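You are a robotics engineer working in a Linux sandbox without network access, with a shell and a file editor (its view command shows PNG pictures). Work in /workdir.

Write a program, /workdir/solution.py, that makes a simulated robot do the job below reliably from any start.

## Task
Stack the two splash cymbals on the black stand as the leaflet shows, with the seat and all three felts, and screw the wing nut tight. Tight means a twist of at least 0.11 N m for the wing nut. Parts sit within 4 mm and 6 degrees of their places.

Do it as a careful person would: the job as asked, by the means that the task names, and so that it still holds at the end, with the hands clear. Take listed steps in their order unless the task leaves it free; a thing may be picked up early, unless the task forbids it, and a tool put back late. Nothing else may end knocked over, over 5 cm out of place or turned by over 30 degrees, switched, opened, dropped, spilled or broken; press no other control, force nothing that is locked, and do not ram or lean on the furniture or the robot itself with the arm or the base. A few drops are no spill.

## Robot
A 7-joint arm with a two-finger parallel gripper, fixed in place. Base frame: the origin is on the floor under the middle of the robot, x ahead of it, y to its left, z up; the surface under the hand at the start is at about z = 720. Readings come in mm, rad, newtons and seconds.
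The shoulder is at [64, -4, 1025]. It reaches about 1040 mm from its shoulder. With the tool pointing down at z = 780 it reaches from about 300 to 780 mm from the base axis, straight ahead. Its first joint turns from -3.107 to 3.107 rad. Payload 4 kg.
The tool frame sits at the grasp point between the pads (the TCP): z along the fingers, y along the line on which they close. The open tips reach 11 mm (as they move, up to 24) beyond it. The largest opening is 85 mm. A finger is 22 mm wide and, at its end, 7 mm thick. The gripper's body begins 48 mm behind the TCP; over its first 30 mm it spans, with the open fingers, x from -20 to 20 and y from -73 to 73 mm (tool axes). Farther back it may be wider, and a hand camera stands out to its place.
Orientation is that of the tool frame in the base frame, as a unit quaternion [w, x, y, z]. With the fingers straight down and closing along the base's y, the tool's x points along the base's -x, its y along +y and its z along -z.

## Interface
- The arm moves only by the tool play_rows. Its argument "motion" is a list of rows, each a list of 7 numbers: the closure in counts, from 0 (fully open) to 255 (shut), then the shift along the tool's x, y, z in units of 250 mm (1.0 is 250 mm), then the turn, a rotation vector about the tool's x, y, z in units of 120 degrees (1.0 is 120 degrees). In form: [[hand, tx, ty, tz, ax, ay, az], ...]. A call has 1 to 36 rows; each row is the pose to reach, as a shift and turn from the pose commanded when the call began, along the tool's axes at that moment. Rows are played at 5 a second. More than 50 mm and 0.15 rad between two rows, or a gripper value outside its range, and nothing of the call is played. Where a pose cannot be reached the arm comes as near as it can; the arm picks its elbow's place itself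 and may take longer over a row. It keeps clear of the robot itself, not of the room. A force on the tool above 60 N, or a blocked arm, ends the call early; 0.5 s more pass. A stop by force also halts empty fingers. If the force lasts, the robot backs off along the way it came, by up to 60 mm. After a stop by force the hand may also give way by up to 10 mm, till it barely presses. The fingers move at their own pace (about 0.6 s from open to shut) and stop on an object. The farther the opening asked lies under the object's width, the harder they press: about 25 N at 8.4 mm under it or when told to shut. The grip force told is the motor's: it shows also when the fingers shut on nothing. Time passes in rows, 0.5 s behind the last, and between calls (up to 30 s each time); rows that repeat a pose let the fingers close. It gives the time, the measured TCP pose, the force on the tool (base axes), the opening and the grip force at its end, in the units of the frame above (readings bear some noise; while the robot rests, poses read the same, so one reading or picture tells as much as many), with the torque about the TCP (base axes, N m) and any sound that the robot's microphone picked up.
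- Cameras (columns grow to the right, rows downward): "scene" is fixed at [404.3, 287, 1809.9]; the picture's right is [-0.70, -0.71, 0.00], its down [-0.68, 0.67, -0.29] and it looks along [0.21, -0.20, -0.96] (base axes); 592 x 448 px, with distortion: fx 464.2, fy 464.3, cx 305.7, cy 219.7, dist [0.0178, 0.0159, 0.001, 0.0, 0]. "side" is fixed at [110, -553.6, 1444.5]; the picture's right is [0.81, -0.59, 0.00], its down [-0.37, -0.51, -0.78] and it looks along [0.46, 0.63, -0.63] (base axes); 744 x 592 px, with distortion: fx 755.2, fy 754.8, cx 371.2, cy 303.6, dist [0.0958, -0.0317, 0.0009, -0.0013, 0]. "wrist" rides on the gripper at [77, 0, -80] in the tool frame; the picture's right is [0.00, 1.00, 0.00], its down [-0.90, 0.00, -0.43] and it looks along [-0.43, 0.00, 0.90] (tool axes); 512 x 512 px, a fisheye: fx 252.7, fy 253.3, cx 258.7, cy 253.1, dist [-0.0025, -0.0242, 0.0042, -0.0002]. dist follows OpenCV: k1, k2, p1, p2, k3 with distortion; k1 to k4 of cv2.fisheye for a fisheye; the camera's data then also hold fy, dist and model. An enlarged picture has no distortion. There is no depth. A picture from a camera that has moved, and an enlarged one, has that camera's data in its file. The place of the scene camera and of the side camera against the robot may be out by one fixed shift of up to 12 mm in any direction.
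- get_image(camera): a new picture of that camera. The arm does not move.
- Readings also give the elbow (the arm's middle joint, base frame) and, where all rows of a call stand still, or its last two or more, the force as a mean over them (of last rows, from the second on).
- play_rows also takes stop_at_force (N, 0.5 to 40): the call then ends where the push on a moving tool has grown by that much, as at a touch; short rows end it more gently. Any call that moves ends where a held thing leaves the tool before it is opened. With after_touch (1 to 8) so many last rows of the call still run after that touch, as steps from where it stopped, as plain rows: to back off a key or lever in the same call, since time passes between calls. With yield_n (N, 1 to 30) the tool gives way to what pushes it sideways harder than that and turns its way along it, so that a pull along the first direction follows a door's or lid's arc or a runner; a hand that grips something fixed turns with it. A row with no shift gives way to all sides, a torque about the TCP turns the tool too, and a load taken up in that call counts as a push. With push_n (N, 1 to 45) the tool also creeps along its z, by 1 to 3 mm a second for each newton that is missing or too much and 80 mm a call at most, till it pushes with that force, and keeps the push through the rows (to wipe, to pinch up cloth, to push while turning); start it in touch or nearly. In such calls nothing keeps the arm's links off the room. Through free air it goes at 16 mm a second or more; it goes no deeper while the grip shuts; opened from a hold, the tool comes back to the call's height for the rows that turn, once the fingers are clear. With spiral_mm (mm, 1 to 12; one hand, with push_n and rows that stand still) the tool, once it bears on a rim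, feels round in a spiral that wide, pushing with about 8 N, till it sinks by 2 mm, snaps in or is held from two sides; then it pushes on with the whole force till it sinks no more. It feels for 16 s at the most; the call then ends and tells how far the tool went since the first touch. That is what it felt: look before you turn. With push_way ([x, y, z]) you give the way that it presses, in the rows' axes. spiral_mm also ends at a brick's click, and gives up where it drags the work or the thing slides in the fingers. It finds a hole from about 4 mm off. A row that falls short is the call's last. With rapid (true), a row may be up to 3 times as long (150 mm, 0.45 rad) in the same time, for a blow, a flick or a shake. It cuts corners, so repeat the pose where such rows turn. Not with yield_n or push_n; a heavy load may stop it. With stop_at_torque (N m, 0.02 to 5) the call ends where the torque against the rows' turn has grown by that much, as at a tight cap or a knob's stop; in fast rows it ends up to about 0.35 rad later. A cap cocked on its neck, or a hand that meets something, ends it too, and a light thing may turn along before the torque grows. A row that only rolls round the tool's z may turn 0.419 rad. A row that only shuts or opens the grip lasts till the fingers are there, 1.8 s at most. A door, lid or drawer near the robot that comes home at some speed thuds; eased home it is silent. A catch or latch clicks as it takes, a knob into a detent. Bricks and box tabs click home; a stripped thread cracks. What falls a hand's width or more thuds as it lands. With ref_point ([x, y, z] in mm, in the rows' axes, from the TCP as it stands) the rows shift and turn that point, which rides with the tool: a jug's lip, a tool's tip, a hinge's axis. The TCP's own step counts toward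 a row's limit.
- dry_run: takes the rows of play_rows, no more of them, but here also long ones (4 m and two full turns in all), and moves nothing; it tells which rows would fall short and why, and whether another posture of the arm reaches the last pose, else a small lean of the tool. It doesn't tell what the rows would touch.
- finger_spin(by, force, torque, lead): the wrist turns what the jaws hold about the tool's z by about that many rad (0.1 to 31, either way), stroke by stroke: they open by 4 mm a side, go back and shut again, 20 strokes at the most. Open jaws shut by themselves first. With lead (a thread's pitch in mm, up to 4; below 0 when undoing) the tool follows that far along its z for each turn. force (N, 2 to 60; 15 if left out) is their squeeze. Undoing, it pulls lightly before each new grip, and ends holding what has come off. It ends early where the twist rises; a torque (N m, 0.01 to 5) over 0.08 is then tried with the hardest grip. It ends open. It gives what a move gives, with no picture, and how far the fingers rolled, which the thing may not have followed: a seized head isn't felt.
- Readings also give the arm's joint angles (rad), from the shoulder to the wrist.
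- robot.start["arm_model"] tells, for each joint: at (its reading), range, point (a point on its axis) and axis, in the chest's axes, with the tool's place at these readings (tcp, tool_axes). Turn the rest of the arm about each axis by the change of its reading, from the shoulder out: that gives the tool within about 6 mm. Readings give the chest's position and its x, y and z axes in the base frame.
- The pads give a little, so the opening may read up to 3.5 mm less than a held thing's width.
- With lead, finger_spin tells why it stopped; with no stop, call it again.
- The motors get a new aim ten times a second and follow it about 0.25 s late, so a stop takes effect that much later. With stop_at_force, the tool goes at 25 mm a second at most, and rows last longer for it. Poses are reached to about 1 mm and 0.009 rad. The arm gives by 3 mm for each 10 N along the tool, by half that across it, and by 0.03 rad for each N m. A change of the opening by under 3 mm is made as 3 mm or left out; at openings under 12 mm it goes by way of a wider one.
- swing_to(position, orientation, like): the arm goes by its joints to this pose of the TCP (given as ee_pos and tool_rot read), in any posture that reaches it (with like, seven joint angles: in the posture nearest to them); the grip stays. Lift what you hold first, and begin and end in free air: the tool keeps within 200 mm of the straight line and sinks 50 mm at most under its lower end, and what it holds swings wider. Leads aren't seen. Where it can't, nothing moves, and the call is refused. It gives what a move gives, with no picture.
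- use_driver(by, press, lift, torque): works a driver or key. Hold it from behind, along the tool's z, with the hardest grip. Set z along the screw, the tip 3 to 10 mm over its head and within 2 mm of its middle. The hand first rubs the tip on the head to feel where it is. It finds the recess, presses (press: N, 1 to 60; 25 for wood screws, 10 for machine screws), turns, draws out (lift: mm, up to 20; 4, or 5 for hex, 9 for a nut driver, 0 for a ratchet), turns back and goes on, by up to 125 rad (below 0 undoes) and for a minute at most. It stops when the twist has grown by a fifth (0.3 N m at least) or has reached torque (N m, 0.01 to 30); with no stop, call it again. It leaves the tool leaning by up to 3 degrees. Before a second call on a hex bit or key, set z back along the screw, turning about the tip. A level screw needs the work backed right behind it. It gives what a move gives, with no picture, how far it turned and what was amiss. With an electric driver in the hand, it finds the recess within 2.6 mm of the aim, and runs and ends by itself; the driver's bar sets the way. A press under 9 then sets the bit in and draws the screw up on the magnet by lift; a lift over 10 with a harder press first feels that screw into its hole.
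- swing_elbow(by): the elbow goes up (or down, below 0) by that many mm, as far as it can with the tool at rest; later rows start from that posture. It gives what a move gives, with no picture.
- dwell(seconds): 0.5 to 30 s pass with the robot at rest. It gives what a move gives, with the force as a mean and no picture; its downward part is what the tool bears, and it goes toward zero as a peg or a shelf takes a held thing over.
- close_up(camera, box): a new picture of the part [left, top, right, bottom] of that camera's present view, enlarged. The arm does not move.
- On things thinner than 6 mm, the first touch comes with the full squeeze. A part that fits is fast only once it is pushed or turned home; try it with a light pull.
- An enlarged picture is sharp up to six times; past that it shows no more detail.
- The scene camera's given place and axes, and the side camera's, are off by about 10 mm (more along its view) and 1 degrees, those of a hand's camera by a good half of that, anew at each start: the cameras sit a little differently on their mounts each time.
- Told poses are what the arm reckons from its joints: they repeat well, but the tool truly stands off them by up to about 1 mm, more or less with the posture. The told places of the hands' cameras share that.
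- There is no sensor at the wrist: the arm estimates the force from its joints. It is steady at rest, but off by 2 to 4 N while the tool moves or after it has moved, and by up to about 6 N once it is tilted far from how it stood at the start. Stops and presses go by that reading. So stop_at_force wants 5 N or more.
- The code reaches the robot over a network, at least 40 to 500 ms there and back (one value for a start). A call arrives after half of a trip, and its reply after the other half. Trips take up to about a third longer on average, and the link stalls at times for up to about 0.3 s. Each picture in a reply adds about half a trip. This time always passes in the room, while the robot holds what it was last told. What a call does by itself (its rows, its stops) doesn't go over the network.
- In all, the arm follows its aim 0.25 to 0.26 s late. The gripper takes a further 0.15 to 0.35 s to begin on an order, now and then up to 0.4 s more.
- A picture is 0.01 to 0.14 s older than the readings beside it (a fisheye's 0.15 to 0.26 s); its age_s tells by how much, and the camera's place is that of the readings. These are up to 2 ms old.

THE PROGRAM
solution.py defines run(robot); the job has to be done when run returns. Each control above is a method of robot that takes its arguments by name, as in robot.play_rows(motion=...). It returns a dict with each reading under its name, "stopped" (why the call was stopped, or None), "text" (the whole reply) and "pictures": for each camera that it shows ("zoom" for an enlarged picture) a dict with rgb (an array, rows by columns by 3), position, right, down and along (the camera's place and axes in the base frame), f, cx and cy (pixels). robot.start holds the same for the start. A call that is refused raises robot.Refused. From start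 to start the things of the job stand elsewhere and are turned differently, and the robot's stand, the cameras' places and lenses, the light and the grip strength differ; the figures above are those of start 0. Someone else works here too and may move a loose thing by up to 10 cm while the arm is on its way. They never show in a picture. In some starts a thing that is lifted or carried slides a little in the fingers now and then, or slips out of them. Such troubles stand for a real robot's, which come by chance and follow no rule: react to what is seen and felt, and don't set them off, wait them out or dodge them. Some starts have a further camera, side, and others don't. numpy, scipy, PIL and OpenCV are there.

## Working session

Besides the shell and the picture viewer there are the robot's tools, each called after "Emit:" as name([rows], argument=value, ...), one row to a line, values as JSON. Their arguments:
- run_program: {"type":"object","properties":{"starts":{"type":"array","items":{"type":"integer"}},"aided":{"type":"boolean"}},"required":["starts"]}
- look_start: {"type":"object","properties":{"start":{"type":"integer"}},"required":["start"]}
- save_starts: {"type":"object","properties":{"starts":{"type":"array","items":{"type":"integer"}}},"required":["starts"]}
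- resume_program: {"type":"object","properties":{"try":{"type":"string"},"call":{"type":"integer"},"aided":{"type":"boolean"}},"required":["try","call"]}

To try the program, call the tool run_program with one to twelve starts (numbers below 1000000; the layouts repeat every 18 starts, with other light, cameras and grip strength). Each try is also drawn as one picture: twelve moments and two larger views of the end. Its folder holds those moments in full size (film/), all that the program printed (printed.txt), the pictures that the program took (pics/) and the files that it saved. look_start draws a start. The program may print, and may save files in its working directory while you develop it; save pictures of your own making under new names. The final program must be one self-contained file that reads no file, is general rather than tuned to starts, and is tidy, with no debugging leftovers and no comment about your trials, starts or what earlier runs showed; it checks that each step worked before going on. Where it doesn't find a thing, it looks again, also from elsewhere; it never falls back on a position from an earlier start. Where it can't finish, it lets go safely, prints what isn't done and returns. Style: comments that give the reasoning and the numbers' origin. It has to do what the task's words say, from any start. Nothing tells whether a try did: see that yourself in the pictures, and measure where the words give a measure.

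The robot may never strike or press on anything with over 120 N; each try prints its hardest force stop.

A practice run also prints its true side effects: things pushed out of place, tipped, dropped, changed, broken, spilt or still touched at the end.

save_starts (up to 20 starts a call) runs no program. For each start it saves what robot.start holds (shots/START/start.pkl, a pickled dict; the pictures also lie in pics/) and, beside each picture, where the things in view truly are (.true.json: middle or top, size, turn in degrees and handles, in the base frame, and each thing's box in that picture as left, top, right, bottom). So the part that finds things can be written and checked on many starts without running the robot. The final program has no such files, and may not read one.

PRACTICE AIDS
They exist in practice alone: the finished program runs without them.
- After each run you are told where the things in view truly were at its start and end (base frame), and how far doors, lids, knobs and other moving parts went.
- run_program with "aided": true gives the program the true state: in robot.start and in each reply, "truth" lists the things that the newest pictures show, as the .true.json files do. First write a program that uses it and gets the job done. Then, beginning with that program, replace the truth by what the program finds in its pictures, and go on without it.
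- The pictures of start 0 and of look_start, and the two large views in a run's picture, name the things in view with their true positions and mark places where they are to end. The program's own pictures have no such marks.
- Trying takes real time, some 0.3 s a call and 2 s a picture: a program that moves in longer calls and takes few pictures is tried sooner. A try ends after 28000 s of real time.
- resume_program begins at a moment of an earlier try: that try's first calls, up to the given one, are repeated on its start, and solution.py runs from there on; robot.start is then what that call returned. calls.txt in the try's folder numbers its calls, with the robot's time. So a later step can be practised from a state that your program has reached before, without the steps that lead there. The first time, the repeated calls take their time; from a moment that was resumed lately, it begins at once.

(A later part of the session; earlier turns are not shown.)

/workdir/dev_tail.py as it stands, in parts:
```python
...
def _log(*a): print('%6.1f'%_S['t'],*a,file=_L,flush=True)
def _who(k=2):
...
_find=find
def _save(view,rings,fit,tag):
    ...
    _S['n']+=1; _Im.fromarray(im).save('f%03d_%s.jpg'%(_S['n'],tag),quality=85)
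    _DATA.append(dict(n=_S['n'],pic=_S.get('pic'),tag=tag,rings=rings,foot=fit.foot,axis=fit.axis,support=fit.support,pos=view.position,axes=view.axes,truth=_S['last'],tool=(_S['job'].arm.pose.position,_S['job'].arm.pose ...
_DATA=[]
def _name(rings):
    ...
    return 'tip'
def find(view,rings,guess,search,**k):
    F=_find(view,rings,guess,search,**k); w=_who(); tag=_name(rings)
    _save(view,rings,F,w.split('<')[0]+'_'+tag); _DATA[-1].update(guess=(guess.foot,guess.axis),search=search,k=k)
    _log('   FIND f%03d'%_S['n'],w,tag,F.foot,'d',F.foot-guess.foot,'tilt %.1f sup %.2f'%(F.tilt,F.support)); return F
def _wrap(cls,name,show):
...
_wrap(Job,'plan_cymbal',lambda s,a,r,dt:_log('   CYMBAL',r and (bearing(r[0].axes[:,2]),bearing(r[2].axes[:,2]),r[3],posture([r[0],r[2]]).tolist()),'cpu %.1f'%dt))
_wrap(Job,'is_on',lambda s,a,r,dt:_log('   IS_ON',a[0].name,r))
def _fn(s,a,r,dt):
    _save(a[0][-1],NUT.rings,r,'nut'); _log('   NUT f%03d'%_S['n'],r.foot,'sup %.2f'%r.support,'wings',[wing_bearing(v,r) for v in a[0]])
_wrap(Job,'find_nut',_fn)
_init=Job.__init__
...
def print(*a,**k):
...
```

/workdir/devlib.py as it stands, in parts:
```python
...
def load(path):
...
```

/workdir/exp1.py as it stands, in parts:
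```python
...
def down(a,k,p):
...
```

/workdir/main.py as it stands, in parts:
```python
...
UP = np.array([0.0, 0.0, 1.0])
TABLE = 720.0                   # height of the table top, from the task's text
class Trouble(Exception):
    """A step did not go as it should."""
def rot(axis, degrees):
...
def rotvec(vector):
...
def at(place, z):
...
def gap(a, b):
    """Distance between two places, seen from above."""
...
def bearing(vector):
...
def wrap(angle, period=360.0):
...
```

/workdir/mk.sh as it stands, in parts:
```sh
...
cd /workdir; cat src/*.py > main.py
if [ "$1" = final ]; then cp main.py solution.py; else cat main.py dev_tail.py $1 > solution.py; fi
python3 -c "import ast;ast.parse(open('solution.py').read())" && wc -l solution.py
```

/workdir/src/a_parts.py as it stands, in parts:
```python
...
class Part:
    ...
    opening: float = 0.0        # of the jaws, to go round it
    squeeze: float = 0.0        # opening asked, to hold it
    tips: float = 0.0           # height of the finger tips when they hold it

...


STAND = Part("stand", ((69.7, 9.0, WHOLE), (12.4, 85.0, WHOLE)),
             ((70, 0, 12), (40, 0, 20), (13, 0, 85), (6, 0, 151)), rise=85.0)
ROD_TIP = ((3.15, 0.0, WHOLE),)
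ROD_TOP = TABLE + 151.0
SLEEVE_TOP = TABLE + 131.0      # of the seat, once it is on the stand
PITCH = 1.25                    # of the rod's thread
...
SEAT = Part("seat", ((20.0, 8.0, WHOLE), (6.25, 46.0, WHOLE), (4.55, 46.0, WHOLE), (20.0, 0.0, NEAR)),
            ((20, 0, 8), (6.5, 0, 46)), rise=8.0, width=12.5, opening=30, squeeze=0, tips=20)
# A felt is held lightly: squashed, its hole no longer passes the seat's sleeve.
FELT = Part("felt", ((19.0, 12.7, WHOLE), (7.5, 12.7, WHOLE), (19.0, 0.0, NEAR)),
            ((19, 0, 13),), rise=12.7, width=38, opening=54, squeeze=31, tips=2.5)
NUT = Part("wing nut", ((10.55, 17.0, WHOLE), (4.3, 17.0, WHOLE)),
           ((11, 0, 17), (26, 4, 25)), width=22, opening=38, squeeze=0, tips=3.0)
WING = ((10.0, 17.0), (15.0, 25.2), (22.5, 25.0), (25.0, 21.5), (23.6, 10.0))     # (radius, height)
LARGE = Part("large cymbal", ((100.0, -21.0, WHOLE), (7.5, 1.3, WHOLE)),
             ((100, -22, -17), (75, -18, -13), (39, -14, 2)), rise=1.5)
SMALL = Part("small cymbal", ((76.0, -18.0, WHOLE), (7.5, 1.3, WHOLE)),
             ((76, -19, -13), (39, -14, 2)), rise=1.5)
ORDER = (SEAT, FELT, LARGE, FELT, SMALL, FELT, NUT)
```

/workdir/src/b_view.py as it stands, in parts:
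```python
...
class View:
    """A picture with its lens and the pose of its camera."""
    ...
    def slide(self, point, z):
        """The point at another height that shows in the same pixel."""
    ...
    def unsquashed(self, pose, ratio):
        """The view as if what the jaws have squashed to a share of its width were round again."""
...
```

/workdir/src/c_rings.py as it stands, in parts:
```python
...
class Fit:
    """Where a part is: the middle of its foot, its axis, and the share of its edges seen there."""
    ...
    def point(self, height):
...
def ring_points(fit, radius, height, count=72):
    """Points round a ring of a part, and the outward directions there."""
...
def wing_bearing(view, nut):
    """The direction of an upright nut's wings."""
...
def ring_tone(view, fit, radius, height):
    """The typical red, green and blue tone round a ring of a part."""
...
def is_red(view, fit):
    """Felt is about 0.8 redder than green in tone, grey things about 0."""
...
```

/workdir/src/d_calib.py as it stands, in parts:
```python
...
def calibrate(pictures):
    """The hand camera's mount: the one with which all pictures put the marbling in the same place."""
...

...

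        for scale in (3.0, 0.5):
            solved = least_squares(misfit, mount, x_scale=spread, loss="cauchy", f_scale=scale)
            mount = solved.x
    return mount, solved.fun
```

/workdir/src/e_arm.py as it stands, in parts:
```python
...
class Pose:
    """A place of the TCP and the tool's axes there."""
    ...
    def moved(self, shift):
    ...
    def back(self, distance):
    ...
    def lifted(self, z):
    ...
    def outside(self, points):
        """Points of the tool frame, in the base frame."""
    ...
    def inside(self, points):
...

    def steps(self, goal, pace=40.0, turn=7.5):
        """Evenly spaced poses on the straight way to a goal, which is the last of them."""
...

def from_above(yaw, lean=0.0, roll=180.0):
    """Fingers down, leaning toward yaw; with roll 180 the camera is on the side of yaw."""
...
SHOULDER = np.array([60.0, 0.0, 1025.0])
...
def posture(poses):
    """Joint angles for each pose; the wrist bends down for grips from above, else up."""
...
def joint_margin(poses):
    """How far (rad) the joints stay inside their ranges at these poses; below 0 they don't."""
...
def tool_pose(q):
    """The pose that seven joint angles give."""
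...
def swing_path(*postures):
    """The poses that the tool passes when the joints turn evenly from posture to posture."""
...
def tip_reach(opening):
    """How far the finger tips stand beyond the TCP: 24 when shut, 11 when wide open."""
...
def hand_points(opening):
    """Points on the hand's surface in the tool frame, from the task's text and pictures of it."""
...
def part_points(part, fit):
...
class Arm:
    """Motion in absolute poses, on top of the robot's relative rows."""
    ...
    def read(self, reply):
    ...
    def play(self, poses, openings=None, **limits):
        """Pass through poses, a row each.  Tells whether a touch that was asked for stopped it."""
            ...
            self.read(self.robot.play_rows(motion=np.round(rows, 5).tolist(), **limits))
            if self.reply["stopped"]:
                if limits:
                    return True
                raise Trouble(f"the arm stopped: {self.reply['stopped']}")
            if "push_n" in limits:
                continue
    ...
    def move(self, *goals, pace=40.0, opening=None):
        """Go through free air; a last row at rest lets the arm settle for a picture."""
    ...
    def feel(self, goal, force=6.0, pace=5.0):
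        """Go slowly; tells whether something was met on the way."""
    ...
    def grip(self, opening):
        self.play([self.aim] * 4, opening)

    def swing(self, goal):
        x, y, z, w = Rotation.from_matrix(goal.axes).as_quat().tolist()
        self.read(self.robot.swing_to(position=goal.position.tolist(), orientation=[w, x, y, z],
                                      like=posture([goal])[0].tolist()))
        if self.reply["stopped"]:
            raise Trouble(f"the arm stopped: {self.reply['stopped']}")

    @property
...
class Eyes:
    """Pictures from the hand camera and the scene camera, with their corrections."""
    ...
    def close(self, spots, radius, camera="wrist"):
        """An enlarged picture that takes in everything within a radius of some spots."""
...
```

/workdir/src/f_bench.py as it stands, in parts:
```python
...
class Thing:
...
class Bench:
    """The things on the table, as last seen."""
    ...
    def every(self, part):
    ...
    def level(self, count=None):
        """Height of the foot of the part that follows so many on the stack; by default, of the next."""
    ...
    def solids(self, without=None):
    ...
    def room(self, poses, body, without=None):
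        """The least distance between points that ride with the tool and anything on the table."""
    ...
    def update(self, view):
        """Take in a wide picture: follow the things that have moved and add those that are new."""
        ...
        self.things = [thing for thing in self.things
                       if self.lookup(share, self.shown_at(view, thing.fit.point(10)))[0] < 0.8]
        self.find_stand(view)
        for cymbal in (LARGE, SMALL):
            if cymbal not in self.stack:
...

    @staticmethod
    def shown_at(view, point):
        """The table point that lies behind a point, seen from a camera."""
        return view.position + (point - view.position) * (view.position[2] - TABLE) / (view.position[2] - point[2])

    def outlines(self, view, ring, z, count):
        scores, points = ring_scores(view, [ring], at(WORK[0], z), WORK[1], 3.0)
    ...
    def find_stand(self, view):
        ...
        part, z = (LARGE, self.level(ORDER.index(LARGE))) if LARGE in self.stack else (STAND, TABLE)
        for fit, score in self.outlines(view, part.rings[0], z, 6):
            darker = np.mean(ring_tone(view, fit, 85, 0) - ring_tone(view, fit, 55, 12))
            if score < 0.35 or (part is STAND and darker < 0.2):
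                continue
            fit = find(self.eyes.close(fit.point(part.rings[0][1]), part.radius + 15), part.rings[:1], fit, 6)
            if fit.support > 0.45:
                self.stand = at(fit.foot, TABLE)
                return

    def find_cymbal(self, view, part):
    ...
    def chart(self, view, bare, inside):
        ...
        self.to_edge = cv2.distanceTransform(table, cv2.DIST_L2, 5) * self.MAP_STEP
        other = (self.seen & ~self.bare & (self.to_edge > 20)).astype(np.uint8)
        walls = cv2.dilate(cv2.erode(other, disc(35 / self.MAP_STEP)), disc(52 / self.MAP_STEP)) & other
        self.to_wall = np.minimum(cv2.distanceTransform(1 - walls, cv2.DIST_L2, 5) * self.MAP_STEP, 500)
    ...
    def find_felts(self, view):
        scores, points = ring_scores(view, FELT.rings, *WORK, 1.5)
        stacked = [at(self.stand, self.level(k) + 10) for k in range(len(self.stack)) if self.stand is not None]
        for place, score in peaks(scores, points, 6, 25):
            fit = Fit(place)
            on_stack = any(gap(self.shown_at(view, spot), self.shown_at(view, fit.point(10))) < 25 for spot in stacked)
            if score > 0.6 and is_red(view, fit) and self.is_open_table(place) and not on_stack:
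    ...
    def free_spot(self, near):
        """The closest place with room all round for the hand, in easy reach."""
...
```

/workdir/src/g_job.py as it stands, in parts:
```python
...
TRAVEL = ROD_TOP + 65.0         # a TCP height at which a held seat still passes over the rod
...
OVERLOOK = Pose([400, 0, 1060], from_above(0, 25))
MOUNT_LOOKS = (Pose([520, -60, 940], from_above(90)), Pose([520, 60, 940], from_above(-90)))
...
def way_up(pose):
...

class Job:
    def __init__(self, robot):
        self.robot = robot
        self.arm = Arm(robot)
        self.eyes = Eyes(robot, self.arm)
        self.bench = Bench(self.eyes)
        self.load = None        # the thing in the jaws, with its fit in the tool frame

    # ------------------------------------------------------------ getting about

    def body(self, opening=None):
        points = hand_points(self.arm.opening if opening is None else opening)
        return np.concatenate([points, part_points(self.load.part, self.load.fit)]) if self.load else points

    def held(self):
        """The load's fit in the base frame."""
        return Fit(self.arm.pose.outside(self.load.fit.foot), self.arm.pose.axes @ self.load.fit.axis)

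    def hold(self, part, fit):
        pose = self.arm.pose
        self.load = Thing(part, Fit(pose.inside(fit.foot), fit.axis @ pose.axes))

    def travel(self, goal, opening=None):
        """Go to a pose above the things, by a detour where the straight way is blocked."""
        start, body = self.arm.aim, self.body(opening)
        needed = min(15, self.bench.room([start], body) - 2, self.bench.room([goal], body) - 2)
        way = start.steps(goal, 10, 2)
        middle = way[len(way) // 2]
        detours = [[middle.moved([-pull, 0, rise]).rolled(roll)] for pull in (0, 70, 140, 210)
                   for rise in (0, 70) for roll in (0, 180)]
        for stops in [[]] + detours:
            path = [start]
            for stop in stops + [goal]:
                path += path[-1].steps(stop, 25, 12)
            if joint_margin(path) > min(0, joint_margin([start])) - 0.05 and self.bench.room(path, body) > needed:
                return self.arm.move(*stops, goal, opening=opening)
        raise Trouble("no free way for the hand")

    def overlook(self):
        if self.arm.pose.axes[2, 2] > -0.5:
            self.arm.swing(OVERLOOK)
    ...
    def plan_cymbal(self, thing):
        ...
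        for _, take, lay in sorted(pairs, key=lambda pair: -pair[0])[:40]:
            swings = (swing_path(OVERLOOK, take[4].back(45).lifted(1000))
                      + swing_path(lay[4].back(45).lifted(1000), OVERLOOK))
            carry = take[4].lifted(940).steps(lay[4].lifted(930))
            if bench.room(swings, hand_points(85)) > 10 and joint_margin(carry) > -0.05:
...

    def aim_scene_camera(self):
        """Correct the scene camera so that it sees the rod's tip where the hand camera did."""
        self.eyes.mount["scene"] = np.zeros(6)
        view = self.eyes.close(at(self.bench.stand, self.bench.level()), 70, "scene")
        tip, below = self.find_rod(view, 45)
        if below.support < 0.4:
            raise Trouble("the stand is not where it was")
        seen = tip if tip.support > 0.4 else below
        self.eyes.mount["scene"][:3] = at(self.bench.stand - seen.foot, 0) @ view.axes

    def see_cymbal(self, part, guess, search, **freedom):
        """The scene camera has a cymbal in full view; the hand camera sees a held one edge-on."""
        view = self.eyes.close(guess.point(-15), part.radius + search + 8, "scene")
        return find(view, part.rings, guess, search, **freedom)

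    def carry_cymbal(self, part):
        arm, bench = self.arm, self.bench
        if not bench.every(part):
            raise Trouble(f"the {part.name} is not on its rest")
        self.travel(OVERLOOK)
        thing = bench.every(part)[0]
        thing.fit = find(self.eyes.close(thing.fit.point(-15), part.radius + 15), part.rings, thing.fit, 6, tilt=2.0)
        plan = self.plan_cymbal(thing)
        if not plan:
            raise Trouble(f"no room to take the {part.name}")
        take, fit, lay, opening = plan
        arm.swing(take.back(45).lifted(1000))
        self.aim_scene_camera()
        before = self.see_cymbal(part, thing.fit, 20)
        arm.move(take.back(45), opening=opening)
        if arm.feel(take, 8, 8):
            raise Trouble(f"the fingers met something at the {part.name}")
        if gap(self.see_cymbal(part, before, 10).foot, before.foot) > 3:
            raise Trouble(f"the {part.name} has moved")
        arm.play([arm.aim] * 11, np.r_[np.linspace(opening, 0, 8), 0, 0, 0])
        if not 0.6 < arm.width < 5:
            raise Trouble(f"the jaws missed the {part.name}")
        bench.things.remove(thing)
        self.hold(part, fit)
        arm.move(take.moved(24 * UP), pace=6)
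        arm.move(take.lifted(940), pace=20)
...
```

```bash
cd /workdir && cp -r src src_v1 && python3 - <<'EOF'
def sub(p,*pairs):
    s=open(p).read()
    for a,b in pairs:
        assert s.count(a)==1,(p,a,s.count(a))
        s=s.replace(a,b)
    open(p,'w').write(s)
sub('src/a_parts.py',
('''    squeeze: float = 0.0        # opening asked, to hold it\n''',''),
('opening=30, squeeze=0, tips=20','opening=30, tips=20'),
('''# A felt is held lightly: squashed, its hole no longer passes the seat's sleeve.\n''',''),
('opening=54, squeeze=31, tips=2.5','opening=54, tips=3.5'),
('opening=38, squeeze=0, tips=3.0','opening=38, tips=3.0'),
('ORDER = (','CYMBALS = (LARGE, SMALL)\nORDER = ('))
sub('src/d_calib.py',('''            solved = least_squares(misfit, mount, x_scale=spread, loss="cauchy", f_scale=scale)
            mount = solved.x
    return mount, solved.fun''','''            mount = least_squares(misfit, mount, x_scale=spread, loss="cauchy", f_scale=scale).x
    return mount'''))
sub('src/e_arm.py',
('''    def steps(self''','''    def is_near(self, other, distance, degrees):
        return (np.linalg.norm(other.position - self.position) < distance
                and Rotation.from_matrix(self.axes.T @ other.axes).magnitude() < np.radians(degrees))

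    def steps(self'''),
('''            if self.reply["stopped"]:
                if limits:
                    return True
                raise Trouble(f"the arm stopped: {self.reply['stopped']}")
''','''            if self.reply["stopped"]:
                if limits and "left the tool" not in self.reply["stopped"]:
                    return True
                raise Trouble(self.reply["stopped"])
'''),
('''        self.play([self.aim] * 4, opening)

    def swing(self, goal):
        x, y, z, w = Rotation.from_matrix(goal.axes).as_quat().tolist()
        self.read(self.robot.swing_to(position=goal.position.tolist(), orientation=[w, x, y, z],
                                      like=posture([goal])[0].tolist()))
        if self.reply["stopped"]:
            raise Trouble(f"the arm stopped: {self.reply['stopped']}")
''','''        try:
            self.play([self.aim] * 3, opening)
        except Trouble:         # a felt that gives way is at times reported as lost
            self.play([self.aim] * 3, opening)

    def swing(self, goal):
        """Go by the joints, which also puts the elbow where the plans expect it.  Tells if it could."""
        x, y, z, w = Rotation.from_matrix(goal.axes).as_quat().tolist()
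        try:
            self.read(self.robot.swing_to(position=goal.position.tolist(), orientation=[w, x, y, z],
                                          like=posture([goal])[0].tolist()))
        except self.robot.Refused:
            return False
        if self.reply["stopped"]:
            raise Trouble(self.reply["stopped"])
        return True
'''))
sub('src/f_bench.py',
('self.shown_at(view, thing.fit.point(10)))[0]','view.slide(thing.fit.point(10), TABLE))[0]'),
('for cymbal in (LARGE, SMALL):','for cymbal in CYMBALS:'),
('''    @staticmethod
    def shown_at(view, point):
        """The table point that lies behind a point, seen from a camera."""
        return view.position + (point - view.position) * (view.position[2] - TABLE) / (view.position[2] - point[2])

''',''),
('''        for fit, score in self.outlines(view, part.rings[0], z, 6):
            darker = np.mean(ring_tone(view, fit, 85, 0) - ring_tone(view, fit, 55, 12))
            if score < 0.35 or (part is STAND and darker < 0.2):
                continue
            fit = find(self.eyes.close(fit.point(part.rings[0][1]), part.radius + 15), part.rings[:1], fit, 6)
            if fit.support > 0.45:
                self.stand = at(fit.foot, TABLE)
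                return
''','''        guesses = [] if self.stand is None else [Fit(at(self.stand, z))]
        for fit, score in self.outlines(view, part.rings[0], z, 6):
            darker = np.mean(ring_tone(view, fit, 85, 0) - ring_tone(view, fit, 55, 12))
            if score > 0.35 and (darker > 0.2 or part is LARGE):
                guesses.append(fit)
        for guess in guesses:
            fit = find(self.eyes.close(guess.point(part.rings[0][1]), part.radius + 15), part.rings[:1], guess, 6)
            if fit.support > 0.55:
                # A place measured from close by is kept, unless the stand has clearly left it.
                if self.stand is None or gap(fit.foot, self.stand) > 9:
                    self.stand = at(fit.foot, TABLE)
                return
'''),
('''        other = (self.seen & ~self.bare & (self.to_edge > 20)).astype(np.uint8)
''','''        for x, y, radius, _, _ in self.solids():
            self.bare |= np.hypot(self.points[..., 0] - x, self.points[..., 1] - y) < radius
        other = (self.seen & ~self.bare & (self.to_edge > 20)).astype(np.uint8)
'''),
('''        stacked = [at(self.stand, self.level(k) + 10) for k in range(len(self.stack)) if self.stand is not None]
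''','''        stacked = [view.slide(at(self.stand, self.level(k) + 12), TABLE + 12)
                   for k in range(len(self.stack) + 1) if self.stand is not None]
'''),
('''any(gap(self.shown_at(view, spot), self.shown_at(view, fit.point(10))) < 25 for spot in stacked)''','''any(gap(spot, place) < 15 for spot in stacked[1:])'''))

s=open('src/g_job.py').read()
head=s[:s.index('class Job:')]
plan=s[s.index('    @staticmethod\n    def pinch'):s.index('    def aim_scene_camera')]
plan=plan.replace('''            swings = (swing_path(OVERLOOK, take[4].back(45).lifted(1000))
                      + swing_path(lay[4].back(45).lifted(1000), OVERLOOK))
''','''            swings = swing_path(*posture([lay[4].back(45).lifted(1000), OVERLOOK, take[4].back(45).lifted(1000)]))
''')
open('src/g_job.py','w').write(head+'''class Job:
    def __init__(self, robot):
        self.arm = Arm(robot)
        self.eyes = Eyes(robot, self.arm)
        self.bench = Bench(self.eyes)
        self.load = None        # the thing in the jaws, with its fit in the tool frame
        self.pinched = None     # the pose in which the last cymbal was taken

    # ------------------------------------------------------------ getting about

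    def held(self):
        """The load's fit in the base frame."""
        return Fit(self.arm.pose.outside(self.load.fit.foot), self.arm.pose.axes @ self.load.fit.axis)

    def hold(self, part, fit):
        pose = self.arm.pose
        self.load = Thing(part, Fit(pose.inside(fit.foot), fit.axis @ pose.axes))

    def travel(self, goal):
        """Go to a pose above the things, by a detour where the direct way is blocked."""
        arm, bench = self.arm, self.bench
        if arm.aim.is_near(goal, 60, 20):
            return None if arm.aim.is_near(goal, 3, 1) else arm.move(goal)
        body = hand_points(arm.width)
        if self.load:
            body = np.concatenate([body, part_points(self.load.part, self.load.fit)])
        needed = min(15, bench.room([arm.pose], body) - 2, bench.room([goal], body) - 2)
        middle = tool_pose((arm.reply["joint angles"] + posture([goal])[0]) / 2)
        detours = [[middle.moved([-pull, 0, rise])] for pull in (0, 70, 140, 210) for rise in (0, 70)]
        for stops in [[], *detours, [OVERLOOK]]:
            path = swing_path(arm.reply["joint angles"], *posture([*stops, goal]))
            if joint_margin([*stops, goal]) > -0.1 and bench.room(path, body) > needed:
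                if all(arm.swing(stop) for stop in [*stops, goal]):
                    return None
        raise Trouble("no free way for the hand")

    def overlook(self):
        self.travel(OVERLOOK)
        if self.arm.opening < 85:
            self.arm.grip(85)
        self.bench.update(self.eyes.wide())

    def prepare(self):
        """Look the table over and learn how the hand camera is mounted."""
        self.travel(OVERLOOK)
        views = [self.eyes.wide()]
        self.bench.update(views[0])
        for pose in MOUNT_LOOKS:
            self.travel(pose)
            views.append(self.eyes.wide())
        self.eyes.mount["wrist"] = calibrate([view.picture for view in views])
        self.bench = Bench(self.eyes)
        self.bench.update(View(views[-1].picture, self.eyes.mount["wrist"]))

    def lacking(self):
        """The parts that are neither on the stack nor known to be on the table."""
        bench = self.bench
        missing = [part for part in ORDER if len(bench.every(part)) + bench.stack.count(part) < ORDER.count(part)]
        return missing + [STAND] * (bench.stand is None)

    def survey(self):
        """Look the table over, and from other places too for as long as something is not found."""
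        self.overlook()
        for pose in FAR_LOOKS:
            if self.lacking() and self.bench.room([pose], hand_points(85)) > 20:
                self.travel(pose)
                self.bench.update(self.eyes.wide())
        if self.bench.stand is None:
            raise Trouble("the stand is not in sight")

    # ------------------------------------------------------------ the small parts

    def sight(self, thing, search):
        """Find a small part afresh near where it was."""
        view = self.eyes.close(thing.fit.point(15), thing.part.radius + search + 8)
        fit = find(view, thing.part.rings, thing.fit, search)
        if fit.support < 0.45 or is_red(view, fit) != (thing.part is FELT):
            self.bench.things.remove(thing)
            raise Trouble(f"the {thing.part.name} is no longer where it was")
        shift, thing.fit = fit.foot - thing.fit.foot, fit
        if thing.part is NUT:
            thing.wings = wing_bearing(view, fit)
        return shift

    def pick(self, grip):
        thing, pose, arm = grip.thing, grip.pose, self.arm
        part, wings = thing.part, thing.wings
        self.travel(pose.back(way_up(pose)))
        arm.move(pose.back(55), opening=part.opening)
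        shift = self.sight(thing, 14)
        if np.linalg.norm(shift) > 6 or abs(wrap(thing.wings - wings, 180)) > 14:
            raise Trouble(f"the {part.name} has moved")
        pose = pose.moved(shift)
        arm.move(pose.back(32))
        if arm.feel(pose, 8):
            raise Trouble(f"the fingers met something beside the {part.name}")
        if np.linalg.norm(self.sight(thing, 6)) > 3.5:
            raise Trouble(f"the {part.name} has moved")
        arm.grip(0)
        if not 0.6 * part.width < arm.width < part.width + 3:       # a felt squashes to 0.7
            raise Trouble(f"the jaws missed the {part.name}")
        self.bench.things.remove(thing)
        self.hold(part, thing.fit)
        self.load.fit.foot[1] = 0.0         # the jaws have centred it
        arm.move(pose.back(12), pose.back(way_up(pose)), pace=30)

    def holding_pose(self, foot, yaw):
        """The pose that has the load upright with its foot at a place, and the tool turned to a yaw."""
        axis = self.held().axis
        axes = rotvec(np.cross(axis, UP) / max(np.sinc(np.arccos(min(axis[2], 1)) / np.pi), 0.1)) @ self.arm.pose.axes
        axes = rot("z", yaw - bearing(np.cross(axes[:, 1], -UP))) @ axes
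        return Pose(foot - axes @ self.load.fit.foot, axes)

    def plan_yaw(self, foot, rise, wrist=0.0):
        """The yaw with most room for bringing the load down to a place, near a wrist angle (rad)."""
        body, options = hand_points(self.load.part.opening), []
        for yaw in range(0, 360, 10):
            pose = self.holding_pose(foot, yaw)
            path = [pose.moved(z * UP) for z in np.linspace(0, rise, 6)]
            if joint_margin(path) > 0:
                wide = body[body[:, 2] < -20]       # the finger tips are meant to come close
                options.append((min(self.bench.room(path, wide), 20) - 4 * abs(posture([pose])[0, 6] - wrist), yaw))
        if not options:
            raise Trouble("the place is out of reach")
        return max(options)[1]

    def put_down(self):
        """Stand the load on a free spot of the table."""
        part, arm = self.load.part, self.arm
        spot = self.bench.free_spot(at(arm.pose.position, TABLE))
        pose = self.holding_pose(spot, self.plan_yaw(spot, 150))
        self.travel(pose.back(way_up(pose)))
        arm.move(pose.moved(15 * UP))
        arm.feel(pose.moved(0.3 * UP))
        self.let_go(part.opening)
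        arm.move(arm.aim.back(way_up(arm.aim)))

    def let_go(self, opening):
        self.load = None
        self.arm.grip(opening)

    def awkward(self):
        """The parts that would be hard to get at once the large cymbal overhangs the table."""
        if LARGE in self.bench.stack:
            return []
        later = copy(self.bench)
        later.stack = list(ORDER[:-1])
        later.things = [thing for thing in later.things if thing.part is not LARGE]
        return [thing for thing in later.every(FELT) + later.every(NUT) if gap(thing.fit.foot, later.stand) < 260
                for grip in [plan_grip(later, thing)] if not grip or grip.room < 7]

    def take(self, part):
        """Get one such part into an upright grip; one that needs a leaning grip is first moved."""
        for _ in range(3):
            grips = [grip for thing in self.bench.every(part) for grip in [plan_grip(self.bench, thing)] if grip]
            if not grips:
                raise Trouble(f"no {part.name} is in sight and in reach")
            # Taking the one closest to the robot first clears the way to the cymbals.
            urgent = self.awkward() if len(grips) > 1 else []
            grip = min(grips, key=lambda grip: (grip.thing not in urgent, grip.lean, grip.pose.position[0]))
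            self.pick(grip)
            if grip.lean == 0:
                return
            self.put_down()
            self.overlook()
        raise Trouble(f"the {part.name} can't be taken upright")

    def gather(self):
        """Bring the awkward parts out into the open."""
        for _ in range(3):
            grip = next(filter(None, (plan_grip(self.bench, thing) for thing in self.awkward())), None)
            if not grip:
                return
            self.pick(grip)
            self.put_down()
            self.overlook()

    def find_rod(self, view, search=10.0, part=None):
        """The rod's tip, found by way of the uppermost part or of one that should lie on that."""
        stack = self.bench.stack
        z = self.bench.level() if part else self.bench.level(len(stack) - 1) if stack else TABLE
        part = part or (stack[-1] if stack else STAND)
        below = find(view, part.rings, Fit(at(self.bench.stand, z)), search, tilt=0.01 if part is STAND else 3.0)
        return find(view, ROD_TIP, Fit(at(below.foot, ROD_TOP)), 2.5), below

    def line_up(self, yaw):
        """Hover over the rod and measure it and the load in one picture.  Gives the rod's tip."""
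        part, arm = self.load.part, self.arm
        for _ in range(3):
            # With 50 mm between them the hand camera sees the tip past the load.
            self.travel(self.holding_pose(at(self.bench.stand, ROD_TOP + 50), yaw))
            expected = self.held()
            view = self.eyes.close([expected.point(part.solids[-1][2]), expected.foot,
                                    at(self.bench.stand, self.bench.level())], 28)
            tip, below = self.find_rod(view)
            if tip.support < 0.4 or below.support < 0.25:
                raise Trouble("the rod is not where it was")
            self.bench.stand = at(tip.foot, TABLE)
            squash = (arm.width - 0.5) / part.width if part is FELT else 1.0
            fit = find(view.unsquashed(arm.pose, squash), part.rings, expected, 8, tilt=6.0, height=1.5)
            if fit.support < 0.4:
                raise Trouble(f"the {part.name} is not in the fingers as it was")
            self.hold(part, fit)
            self.load.fit.foot[1] *= squash
            if fit.tilt < 3:
                return tip.foot
        raise Trouble(f"the {part.name} won't stay upright")

    def thread(self, part):
        """Put the held seat, felt or nut over the rod."""
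        arm = self.arm
        # A squashed felt does not pass the seat's sleeve; it drops home once it is let go there.
        # The nut slides 5.5 mm down the rod till its thread stops it.
        end = {SEAT: self.bench.level() + 0.5, FELT: SLEEVE_TOP + 1, NUT: ROD_TOP - 8}[part]
        # The nut starts with the wrist wound back, so that it gets most of a turn in one go.
        yaw = self.plan_yaw(at(self.bench.stand, end), ROD_TOP + 50 - end, 2.6 if part is NUT else 0.0)
        tip = self.line_up(yaw)
        over = Pose(tip - arm.pose.axes @ self.load.fit.foot, arm.pose.axes) if self.held().tilt < 1.5 \\
            else self.holding_pose(tip, yaw)
        arm.move(over.moved(6 * UP))
        if arm.feel(over.moved((end - ROD_TOP) * UP)) and self.held().foot[2] > ROD_TOP - 3:
            arm.play([arm.aim] * 2, push_n=8, spiral_mm=4)
            if self.held().foot[2] > ROD_TOP - 3.5:
                raise Trouble(f"the {part.name} does not go onto the rod")
            if self.held().foot[2] > end + 2:
                arm.feel(arm.aim.moved((end - self.held().foot[2]) * UP))
        if part is NUT:
            self.turn(self.held().foot, np.degrees(posture([arm.aim])[0, 6] + 2.6), push_n=5)
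        self.let_go(60 if part is NUT else part.opening)
        arm.move(arm.aim.lifted(TRAVEL))

    # ------------------------------------------------------------ the cymbals

'''+plan+'''    def aim_scene_camera(self):
        """Correct the scene camera so that it sees the rod's tip where the hand camera did."""
        self.eyes.mount["scene"] = np.zeros(6)
        view = self.eyes.close(at(self.bench.stand, self.bench.level()), 70, "scene")
        tip, below = self.find_rod(view, 45)
        if below.support < 0.4:
            raise Trouble("the stand is not where it was")
        seen = tip if tip.support > 0.4 else below
        self.eyes.mount["scene"][:3] = at(self.bench.stand - seen.foot, 0) @ view.axes

    def see_cymbal(self, part, guess, search):
        """The scene camera has a cymbal in full view; the hand camera sees a held one edge-on."""
        view = self.eyes.close(guess.point(-15), part.radius + search + 8, "scene")
        return find(view, part.rings, guess, search, tilt=6.0), view

    def lift_cymbal(self, part):
        """Take a cymbal off its rest.  Gives the pose in which to lay it on."""
        arm, bench = self.arm, self.bench
        if not bench.every(part):
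            raise Trouble(f"the {part.name} is not on its rest")
        thing = bench.every(part)[0]

        def look():
            return find(self.eyes.close(thing.fit.point(-15), part.radius + 15), part.rings, thing.fit, 6, tilt=2.0)

        self.travel(OVERLOOK)
        thing.fit = look()
        plan = self.plan_cymbal(thing)
        if not plan:
            raise Trouble(f"no room to take the {part.name}")
        take, fit, lay, opening = plan
        self.travel(take.back(45).lifted(1000))
        arm.move(take.back(45).lifted(890), opening=opening)
        there = look()
        self.aim_scene_camera()
        before = self.see_cymbal(part, thing.fit, 20)[0]
        if there.support < 0.4 or gap(there.foot, thing.fit.foot) > 8:
            raise Trouble(f"the {part.name} has moved")
        arm.move(take.back(45))
        if arm.feel(take, 8, 8):
            raise Trouble(f"the fingers met something at the {part.name}")
        if before.support > 0.6 and gap(self.see_cymbal(part, before, 10)[0].foot, before.foot) > 3:
            raise Trouble(f"the {part.name} has moved")
        arm.play([arm.aim] * 11, np.r_[np.linspace(opening, 0, 8), 0, 0, 0])
        if not 0.6 < arm.width < 5:
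            raise Trouble(f"the jaws missed the {part.name}")
        bench.things.remove(thing)
        self.hold(part, fit)
        self.pinched = take
        arm.move(take.moved(24 * UP), pace=6)
        arm.move(take.lifted(940), pace=20)
        return lay

    def see_held_cymbal(self):
        """Measure how the cymbal sits in the jaws; it sags and may slide.  Unseen, it is taken as it was."""
        part, pose = self.load.part, self.arm.pose
        fit, view = self.see_cymbal(part, self.held(), 22)
        if fit.support > 0.45:
            # One picture gives no height, but the rim has to pass between the pads.
            rim = ring_points(fit, part.radius - 10, part.rings[0][1] + 0.8)[0]
            pinched = pose.inside(rim[np.linalg.norm(rim - pose.position, axis=1).argmin()])
            fit.foot = view.slide(fit.foot, fit.foot[2] - pinched[1] * pose.axes[2, 1])
            self.hold(part, fit)

    def centre_cymbal(self, z):
        """Bring the cymbal's hole to a height on the rod's axis; it has 1.25 mm of play on the sleeve."""
        for _ in range(4):
            miss = at(self.bench.stand, z) - self.held().foot
            if np.hypot(*miss[:2]) < 1.2 and abs(miss[2]) < 3:
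                return
            self.arm.feel(self.arm.aim.moved(miss))
            self.see_held_cymbal()

    def lay_cymbal(self, lay):
        arm = self.arm
        arm.move(lay.lifted(930), pace=30)
        self.see_held_cymbal()
        self.centre_cymbal(ROD_TOP + 8)
        for _ in range(3):
            self.centre_cymbal(ROD_TOP - 10)
            arm.feel(arm.aim.moved((self.bench.level() + 4 - self.held().foot[2]) * UP), pace=4)
            self.see_held_cymbal()
            if self.held().foot[2] < SLEEVE_TOP - 2:
                break
        self.leave_cymbal()

    def leave_cymbal(self):
        """The rim sinks onto the lower finger, and slides off it as the hand backs out."""
        self.let_go(max(14, self.arm.opening))
        self.arm.move(self.arm.aim.back(45), pace=6)
        self.arm.move(self.arm.aim.lifted(1000))

    # ------------------------------------------------------------ the wing nut

    def turn(self, centre, degrees, lead=0.0, **limits):
        """Turn the hand clockwise about the rod, 8 degrees a row."""
        start = self.arm.aim
        turns = np.linspace(0, degrees, int(abs(degrees) / 8) + 2)[1:]
        return self.arm.play([Pose(centre + rot("z", -a) @ (start.position - centre) - lead * a / 360 * UP,
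                                   rot("z", -a) @ start.axes) for a in turns], **limits)

    def find_nut(self):
        """The nut on the rod and its wings, at whichever height down to its seat it fits best."""
        stand, seat = self.bench.stand, self.bench.level(len(ORDER) - 1)
        view = self.eyes.close(at(stand, seat + 17), 38)
        fits = [find(view, NUT.rings, Fit(at(stand, z)), 4, height=3.0) for z in (seat + 1, seat + 6, seat + 11)]
        nut = max(fits, key=lambda fit: fit.support)
        if nut.support < 0.55 or gap(nut.foot, stand) > 6:
            return None
        return Thing(NUT, nut, wing_bearing(view, nut))

    def screw_down(self):
        """Half turns with the jaws on the nut's body, till it no longer follows them.

        The pads slip on the round body at 0.3 to 0.5 N m, well over the 0.11 asked for, and so
        they keep the last turn from straining the thread or dragging the stand round."""
        arm, bench = self.arm, self.bench
        seat = bench.level(len(ORDER) - 1)
        ahead = bearing(bench.stand - SHOULDER)

        def wind_back(nut):
            """Roll the open hand as far back as the wrist allows, with the wings between the jaws."""
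            start, goal = wrap(bearing(arm.aim.axes[:, 0]) - ahead), wrap(nut.wings - ahead - 60, 180) + 60
            place = at(nut.fit.foot, max(nut.fit.foot[2], seat) + 5 + tip_reach(NUT.width))
            count = int(abs(goal - start) / 8) + 2
            arm.play([Pose(place, from_above(ahead + yaw)) for yaw in [*np.linspace(start, goal, count), goal]], 70)
            return goal

        self.travel(Pose(at(bench.stand, TRAVEL), from_above(ahead)))
        arm.grip(70)
        if arm.feel(arm.aim.lifted(ROD_TOP + 24)):
            raise Trouble("the fingers met something beside the wing nut")
        for _ in range(30):
            nut = self.find_nut()
            if not nut:
                raise Trouble("the wing nut is not on the rod")
            stroke = wind_back(nut) + 90
            # Seen from the two ends of a stroke, the camera's errors cancel.
            again = self.find_nut() or nut
            centre = (nut.fit.foot + again.fit.foot) / 2
            bench.stand = at(centre, TABLE)
            arm.move(Pose(at(centre, arm.aim.position[2]), arm.aim.axes))
            arm.grip(0)
            tight = False
            if abs(arm.width - NUT.width) < 4:
                # A first small turn takes up the joints' friction, which would read as a twist.
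                before = arm.twist
                self.turn(centre, 7)
                # Until the thread has surely taken, the nut is pressed down instead of followed.
                press = {"push_n": 5} if centre[2] > ROD_TOP - 8 else {"lead": PITCH}
                tight = arm.twist - before > 0.25 or self.turn(centre, stroke - 7, stop_at_torque=0.22, **press)
            twist = arm.twist
            arm.grip(70)
            if tight and twist - arm.twist > 0.18 and centre[2] < seat + 3:
                arm.move(arm.aim.lifted(TRAVEL))
                return
        raise Trouble("the wing nut does not get tight")

    # ------------------------------------------------------------ the whole

    def is_on(self, part):
        """Whether the next part lies in its place.  A felt that has caught on the sleeve is freed."""
        arm, bench = self.arm, self.bench
        ahead = bearing(bench.stand - SHOULDER)
        if part in CYMBALS:
            self.travel(OVERLOOK)
        elif np.linalg.norm(arm.pose.position - at(bench.stand, TRAVEL)) > 15:
            self.travel(Pose(at(bench.stand, TRAVEL), from_above(ahead)))
        if part is NUT:
            return self.find_nut() is not None
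        for turn in (0, 90, 45, None):
            view = self.eyes.close([at(bench.stand, bench.level()), at(bench.stand, ROD_TOP)], part.radius + 14)
            tip, fit = self.find_rod(view, part=part)
            if (fit.support > 0.55 and fit.tilt < 10 and tip.support > 0.35 and gap(tip.foot, fit.foot) < 2.5
                    and (part is not FELT or is_red(view, fit))):
                return True
            heights = np.arange(bench.level(), SLEEVE_TOP + 5, 4)
            if turn is None or part is not FELT or not any(is_red(view, Fit(at(bench.stand, z))) for z in heights):
                return False
            # Closing the jaws round it centres it, and it drops as they open.
            pose = Pose(at(bench.stand, SLEEVE_TOP + tip_reach(FELT.width)), from_above(ahead + turn))
            self.travel(pose.lifted(TRAVEL))
            arm.grip(60)
            arm.feel(pose)
            arm.grip(0)
            arm.grip(60)
            arm.move(pose.lifted(TRAVEL))

    def withdraw(self):
        """Get the hand out and up, with anything that it still holds put down."""
        arm = self.arm
        if self.load:
            arm.grip(0)
            if arm.width < 0.6:
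                self.load = None
        if arm.pose.axes[2, 2] > -0.5:
            if self.load:
                arm.move(arm.aim.lifted(940), self.pinched.lifted(940), self.pinched.moved(30 * UP), pace=20)
                arm.feel(self.pinched)
            self.leave_cymbal()
            return
        if not self.load and arm.width > arm.opening + 3:
            arm.grip(min(arm.width + 14, 85))
        arm.move(arm.aim.back(max(way_up(arm.aim), 0)))
        if self.load:
            self.put_down()

    def add(self, part):
        """Put the next part on the stack, in as many tries as it takes, up to six."""
        for _ in range(6):
            try:
                self.survey()
                if part is LARGE:
                    self.gather()
                if part in CYMBALS:
                    self.lay_cymbal(self.lift_cymbal(part))
                else:
                    self.take(part)
                    self.thread(part)
            except Trouble as trouble:
                print(f"With the {part.name}: {trouble}.  Looking again.")
                self.withdraw()
                self.overlook()
                if part not in self.lacking() or self.bench.stand is None:
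                    continue
            if self.is_on(part):
                self.bench.stack.append(part)
                return
        raise Trouble(f"the {part.name} could not be put on")


def run(robot):
    job = Job(robot)
    try:
        job.prepare()
        for part in ORDER:
            job.add(part)
        job.screw_down()
        job.travel(OVERLOOK)
        print("The stack is complete and the wing nut is tight.")
    except (Trouble, robot.Refused) as trouble:
        left = [part.name for part in ORDER[len(job.bench.stack):]]
        print(f"Stopped: {trouble}.  Not on the stand: {', '.join(left) or 'nothing'}.  The wing nut is not tight.")
        job.withdraw()
''')
sub('dev_tail.py',('''def _fn(s,a,r,dt):
    _save(a[0][-1],NUT.rings,r,'nut'); _log('   NUT f%03d'%_S['n'],r.foot,'sup %.2f'%r.support,'wings',[wing_bearing(v,r) for v in a[0]])
''','''def _fn(s,a,r,dt): _log('   NUT',r and (r.fit.foot,round(r.fit.support,2),r.wings))
'''),
("def find(view,rings,guess,search,**k):\n    F=_find(view,rings,guess,search,**k); w=_who(); tag=_name(rings)\n","def find(view,rings,guess,search,**k):\n    F=_find(view,rings,guess,search,**k); w=_who(); tag=_name(rings)\n    if 'find_nut' in w: return F\n"),
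("_wrap(Job,'is_on'","_wrap(Job,'see_held_cymbal',lambda s,a,r,dt:_log('   HELD',s.held().foot,'tilt %.1f'%s.held().tilt,'rod',s.bench.stand[:2]))\n_wrap(Job,'is_on'"),
("rings=rings,foot","rings=rings,picture={k:v for k,v in view.picture.items() if k!='rgb'},foot"))
EOF
cat > t11.py <<'EOF'
from t8 import *
D,M=pickle.load(open('runs/014_start36/data.pkl','rb'))
fs=sorted(glob.glob('runs/015_start36/pics/*zoom.png'))[-12:]
for f,w in zip(fs,(36.6,38.5,31.1,28.9,27.8,27.8,27.8,27.8,27.8,29.6)):
    v=View(load(f[:-4]),M['wrist']); t=View(load(f[:-4])); 
    ax=t.axes@np.array([[0,1,0],[-.9,0,-.43],[-.43,0,.9]]); P=Pose(t.position-ax@[77,0,-80],ax)
    out=[]
    for d in (-2,-1.5,-1,-.5,0,.5,1):
        F=find(v.unsquashed(P,(w+d)/38),FELT.rings,Fit(P.outside(np.array([0,0,25.5]))),8,tilt=6,height=1.5)
        out.append('%.2f'%F.support)
        if d==-.5: G=F
    print(w,*out,P.inside(G.foot),'%.1f'%G.tilt)
EOF
python3 t11.py; ./mk.sh
```

```text
36.6 0.84 0.90 0.90 0.90 0.94 0.92 0.87 [-0.33  1.6  24.57] 1.3
38.5 0.92 0.92 0.92 0.87 0.76 0.71 0.72 [-0.54  1.29 25.61] 1.3
31.1 0.82 0.90 0.91 0.92 0.93 0.92 0.86 [ 0.65  1.84 25.02] 1.8
28.9 0.80 0.88 0.89 0.91 0.94 0.89 0.85 [ 0.8   1.95 24.97] 1.9
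27.8 0.81 0.90 0.92 0.92 0.92 0.88 0.83 [ 0.62  2.05 25.28] 1.9
27.8 0.83 0.90 0.91 0.93 0.93 0.88 0.79 [ 0.67  2.05 25.22] 1.9
27.8 0.83 0.89 0.90 0.94 0.93 0.88 0.81 [ 0.65  2.05 25.24] 1.9
27.8 0.78 0.90 0.91 0.93 0.91 0.86 0.78 [ 0.46  2.01 25.48] 1.7
27.8 0.77 0.89 0.90 0.92 0.91 0.84 0.81 [ 0.47  2.02 25.48] 1.7
29.6 0.77 0.89 0.89 0.93 0.93 0.92 0.81 [ 0.57  1.89 25.21] 1.8
1511 solution.py
```

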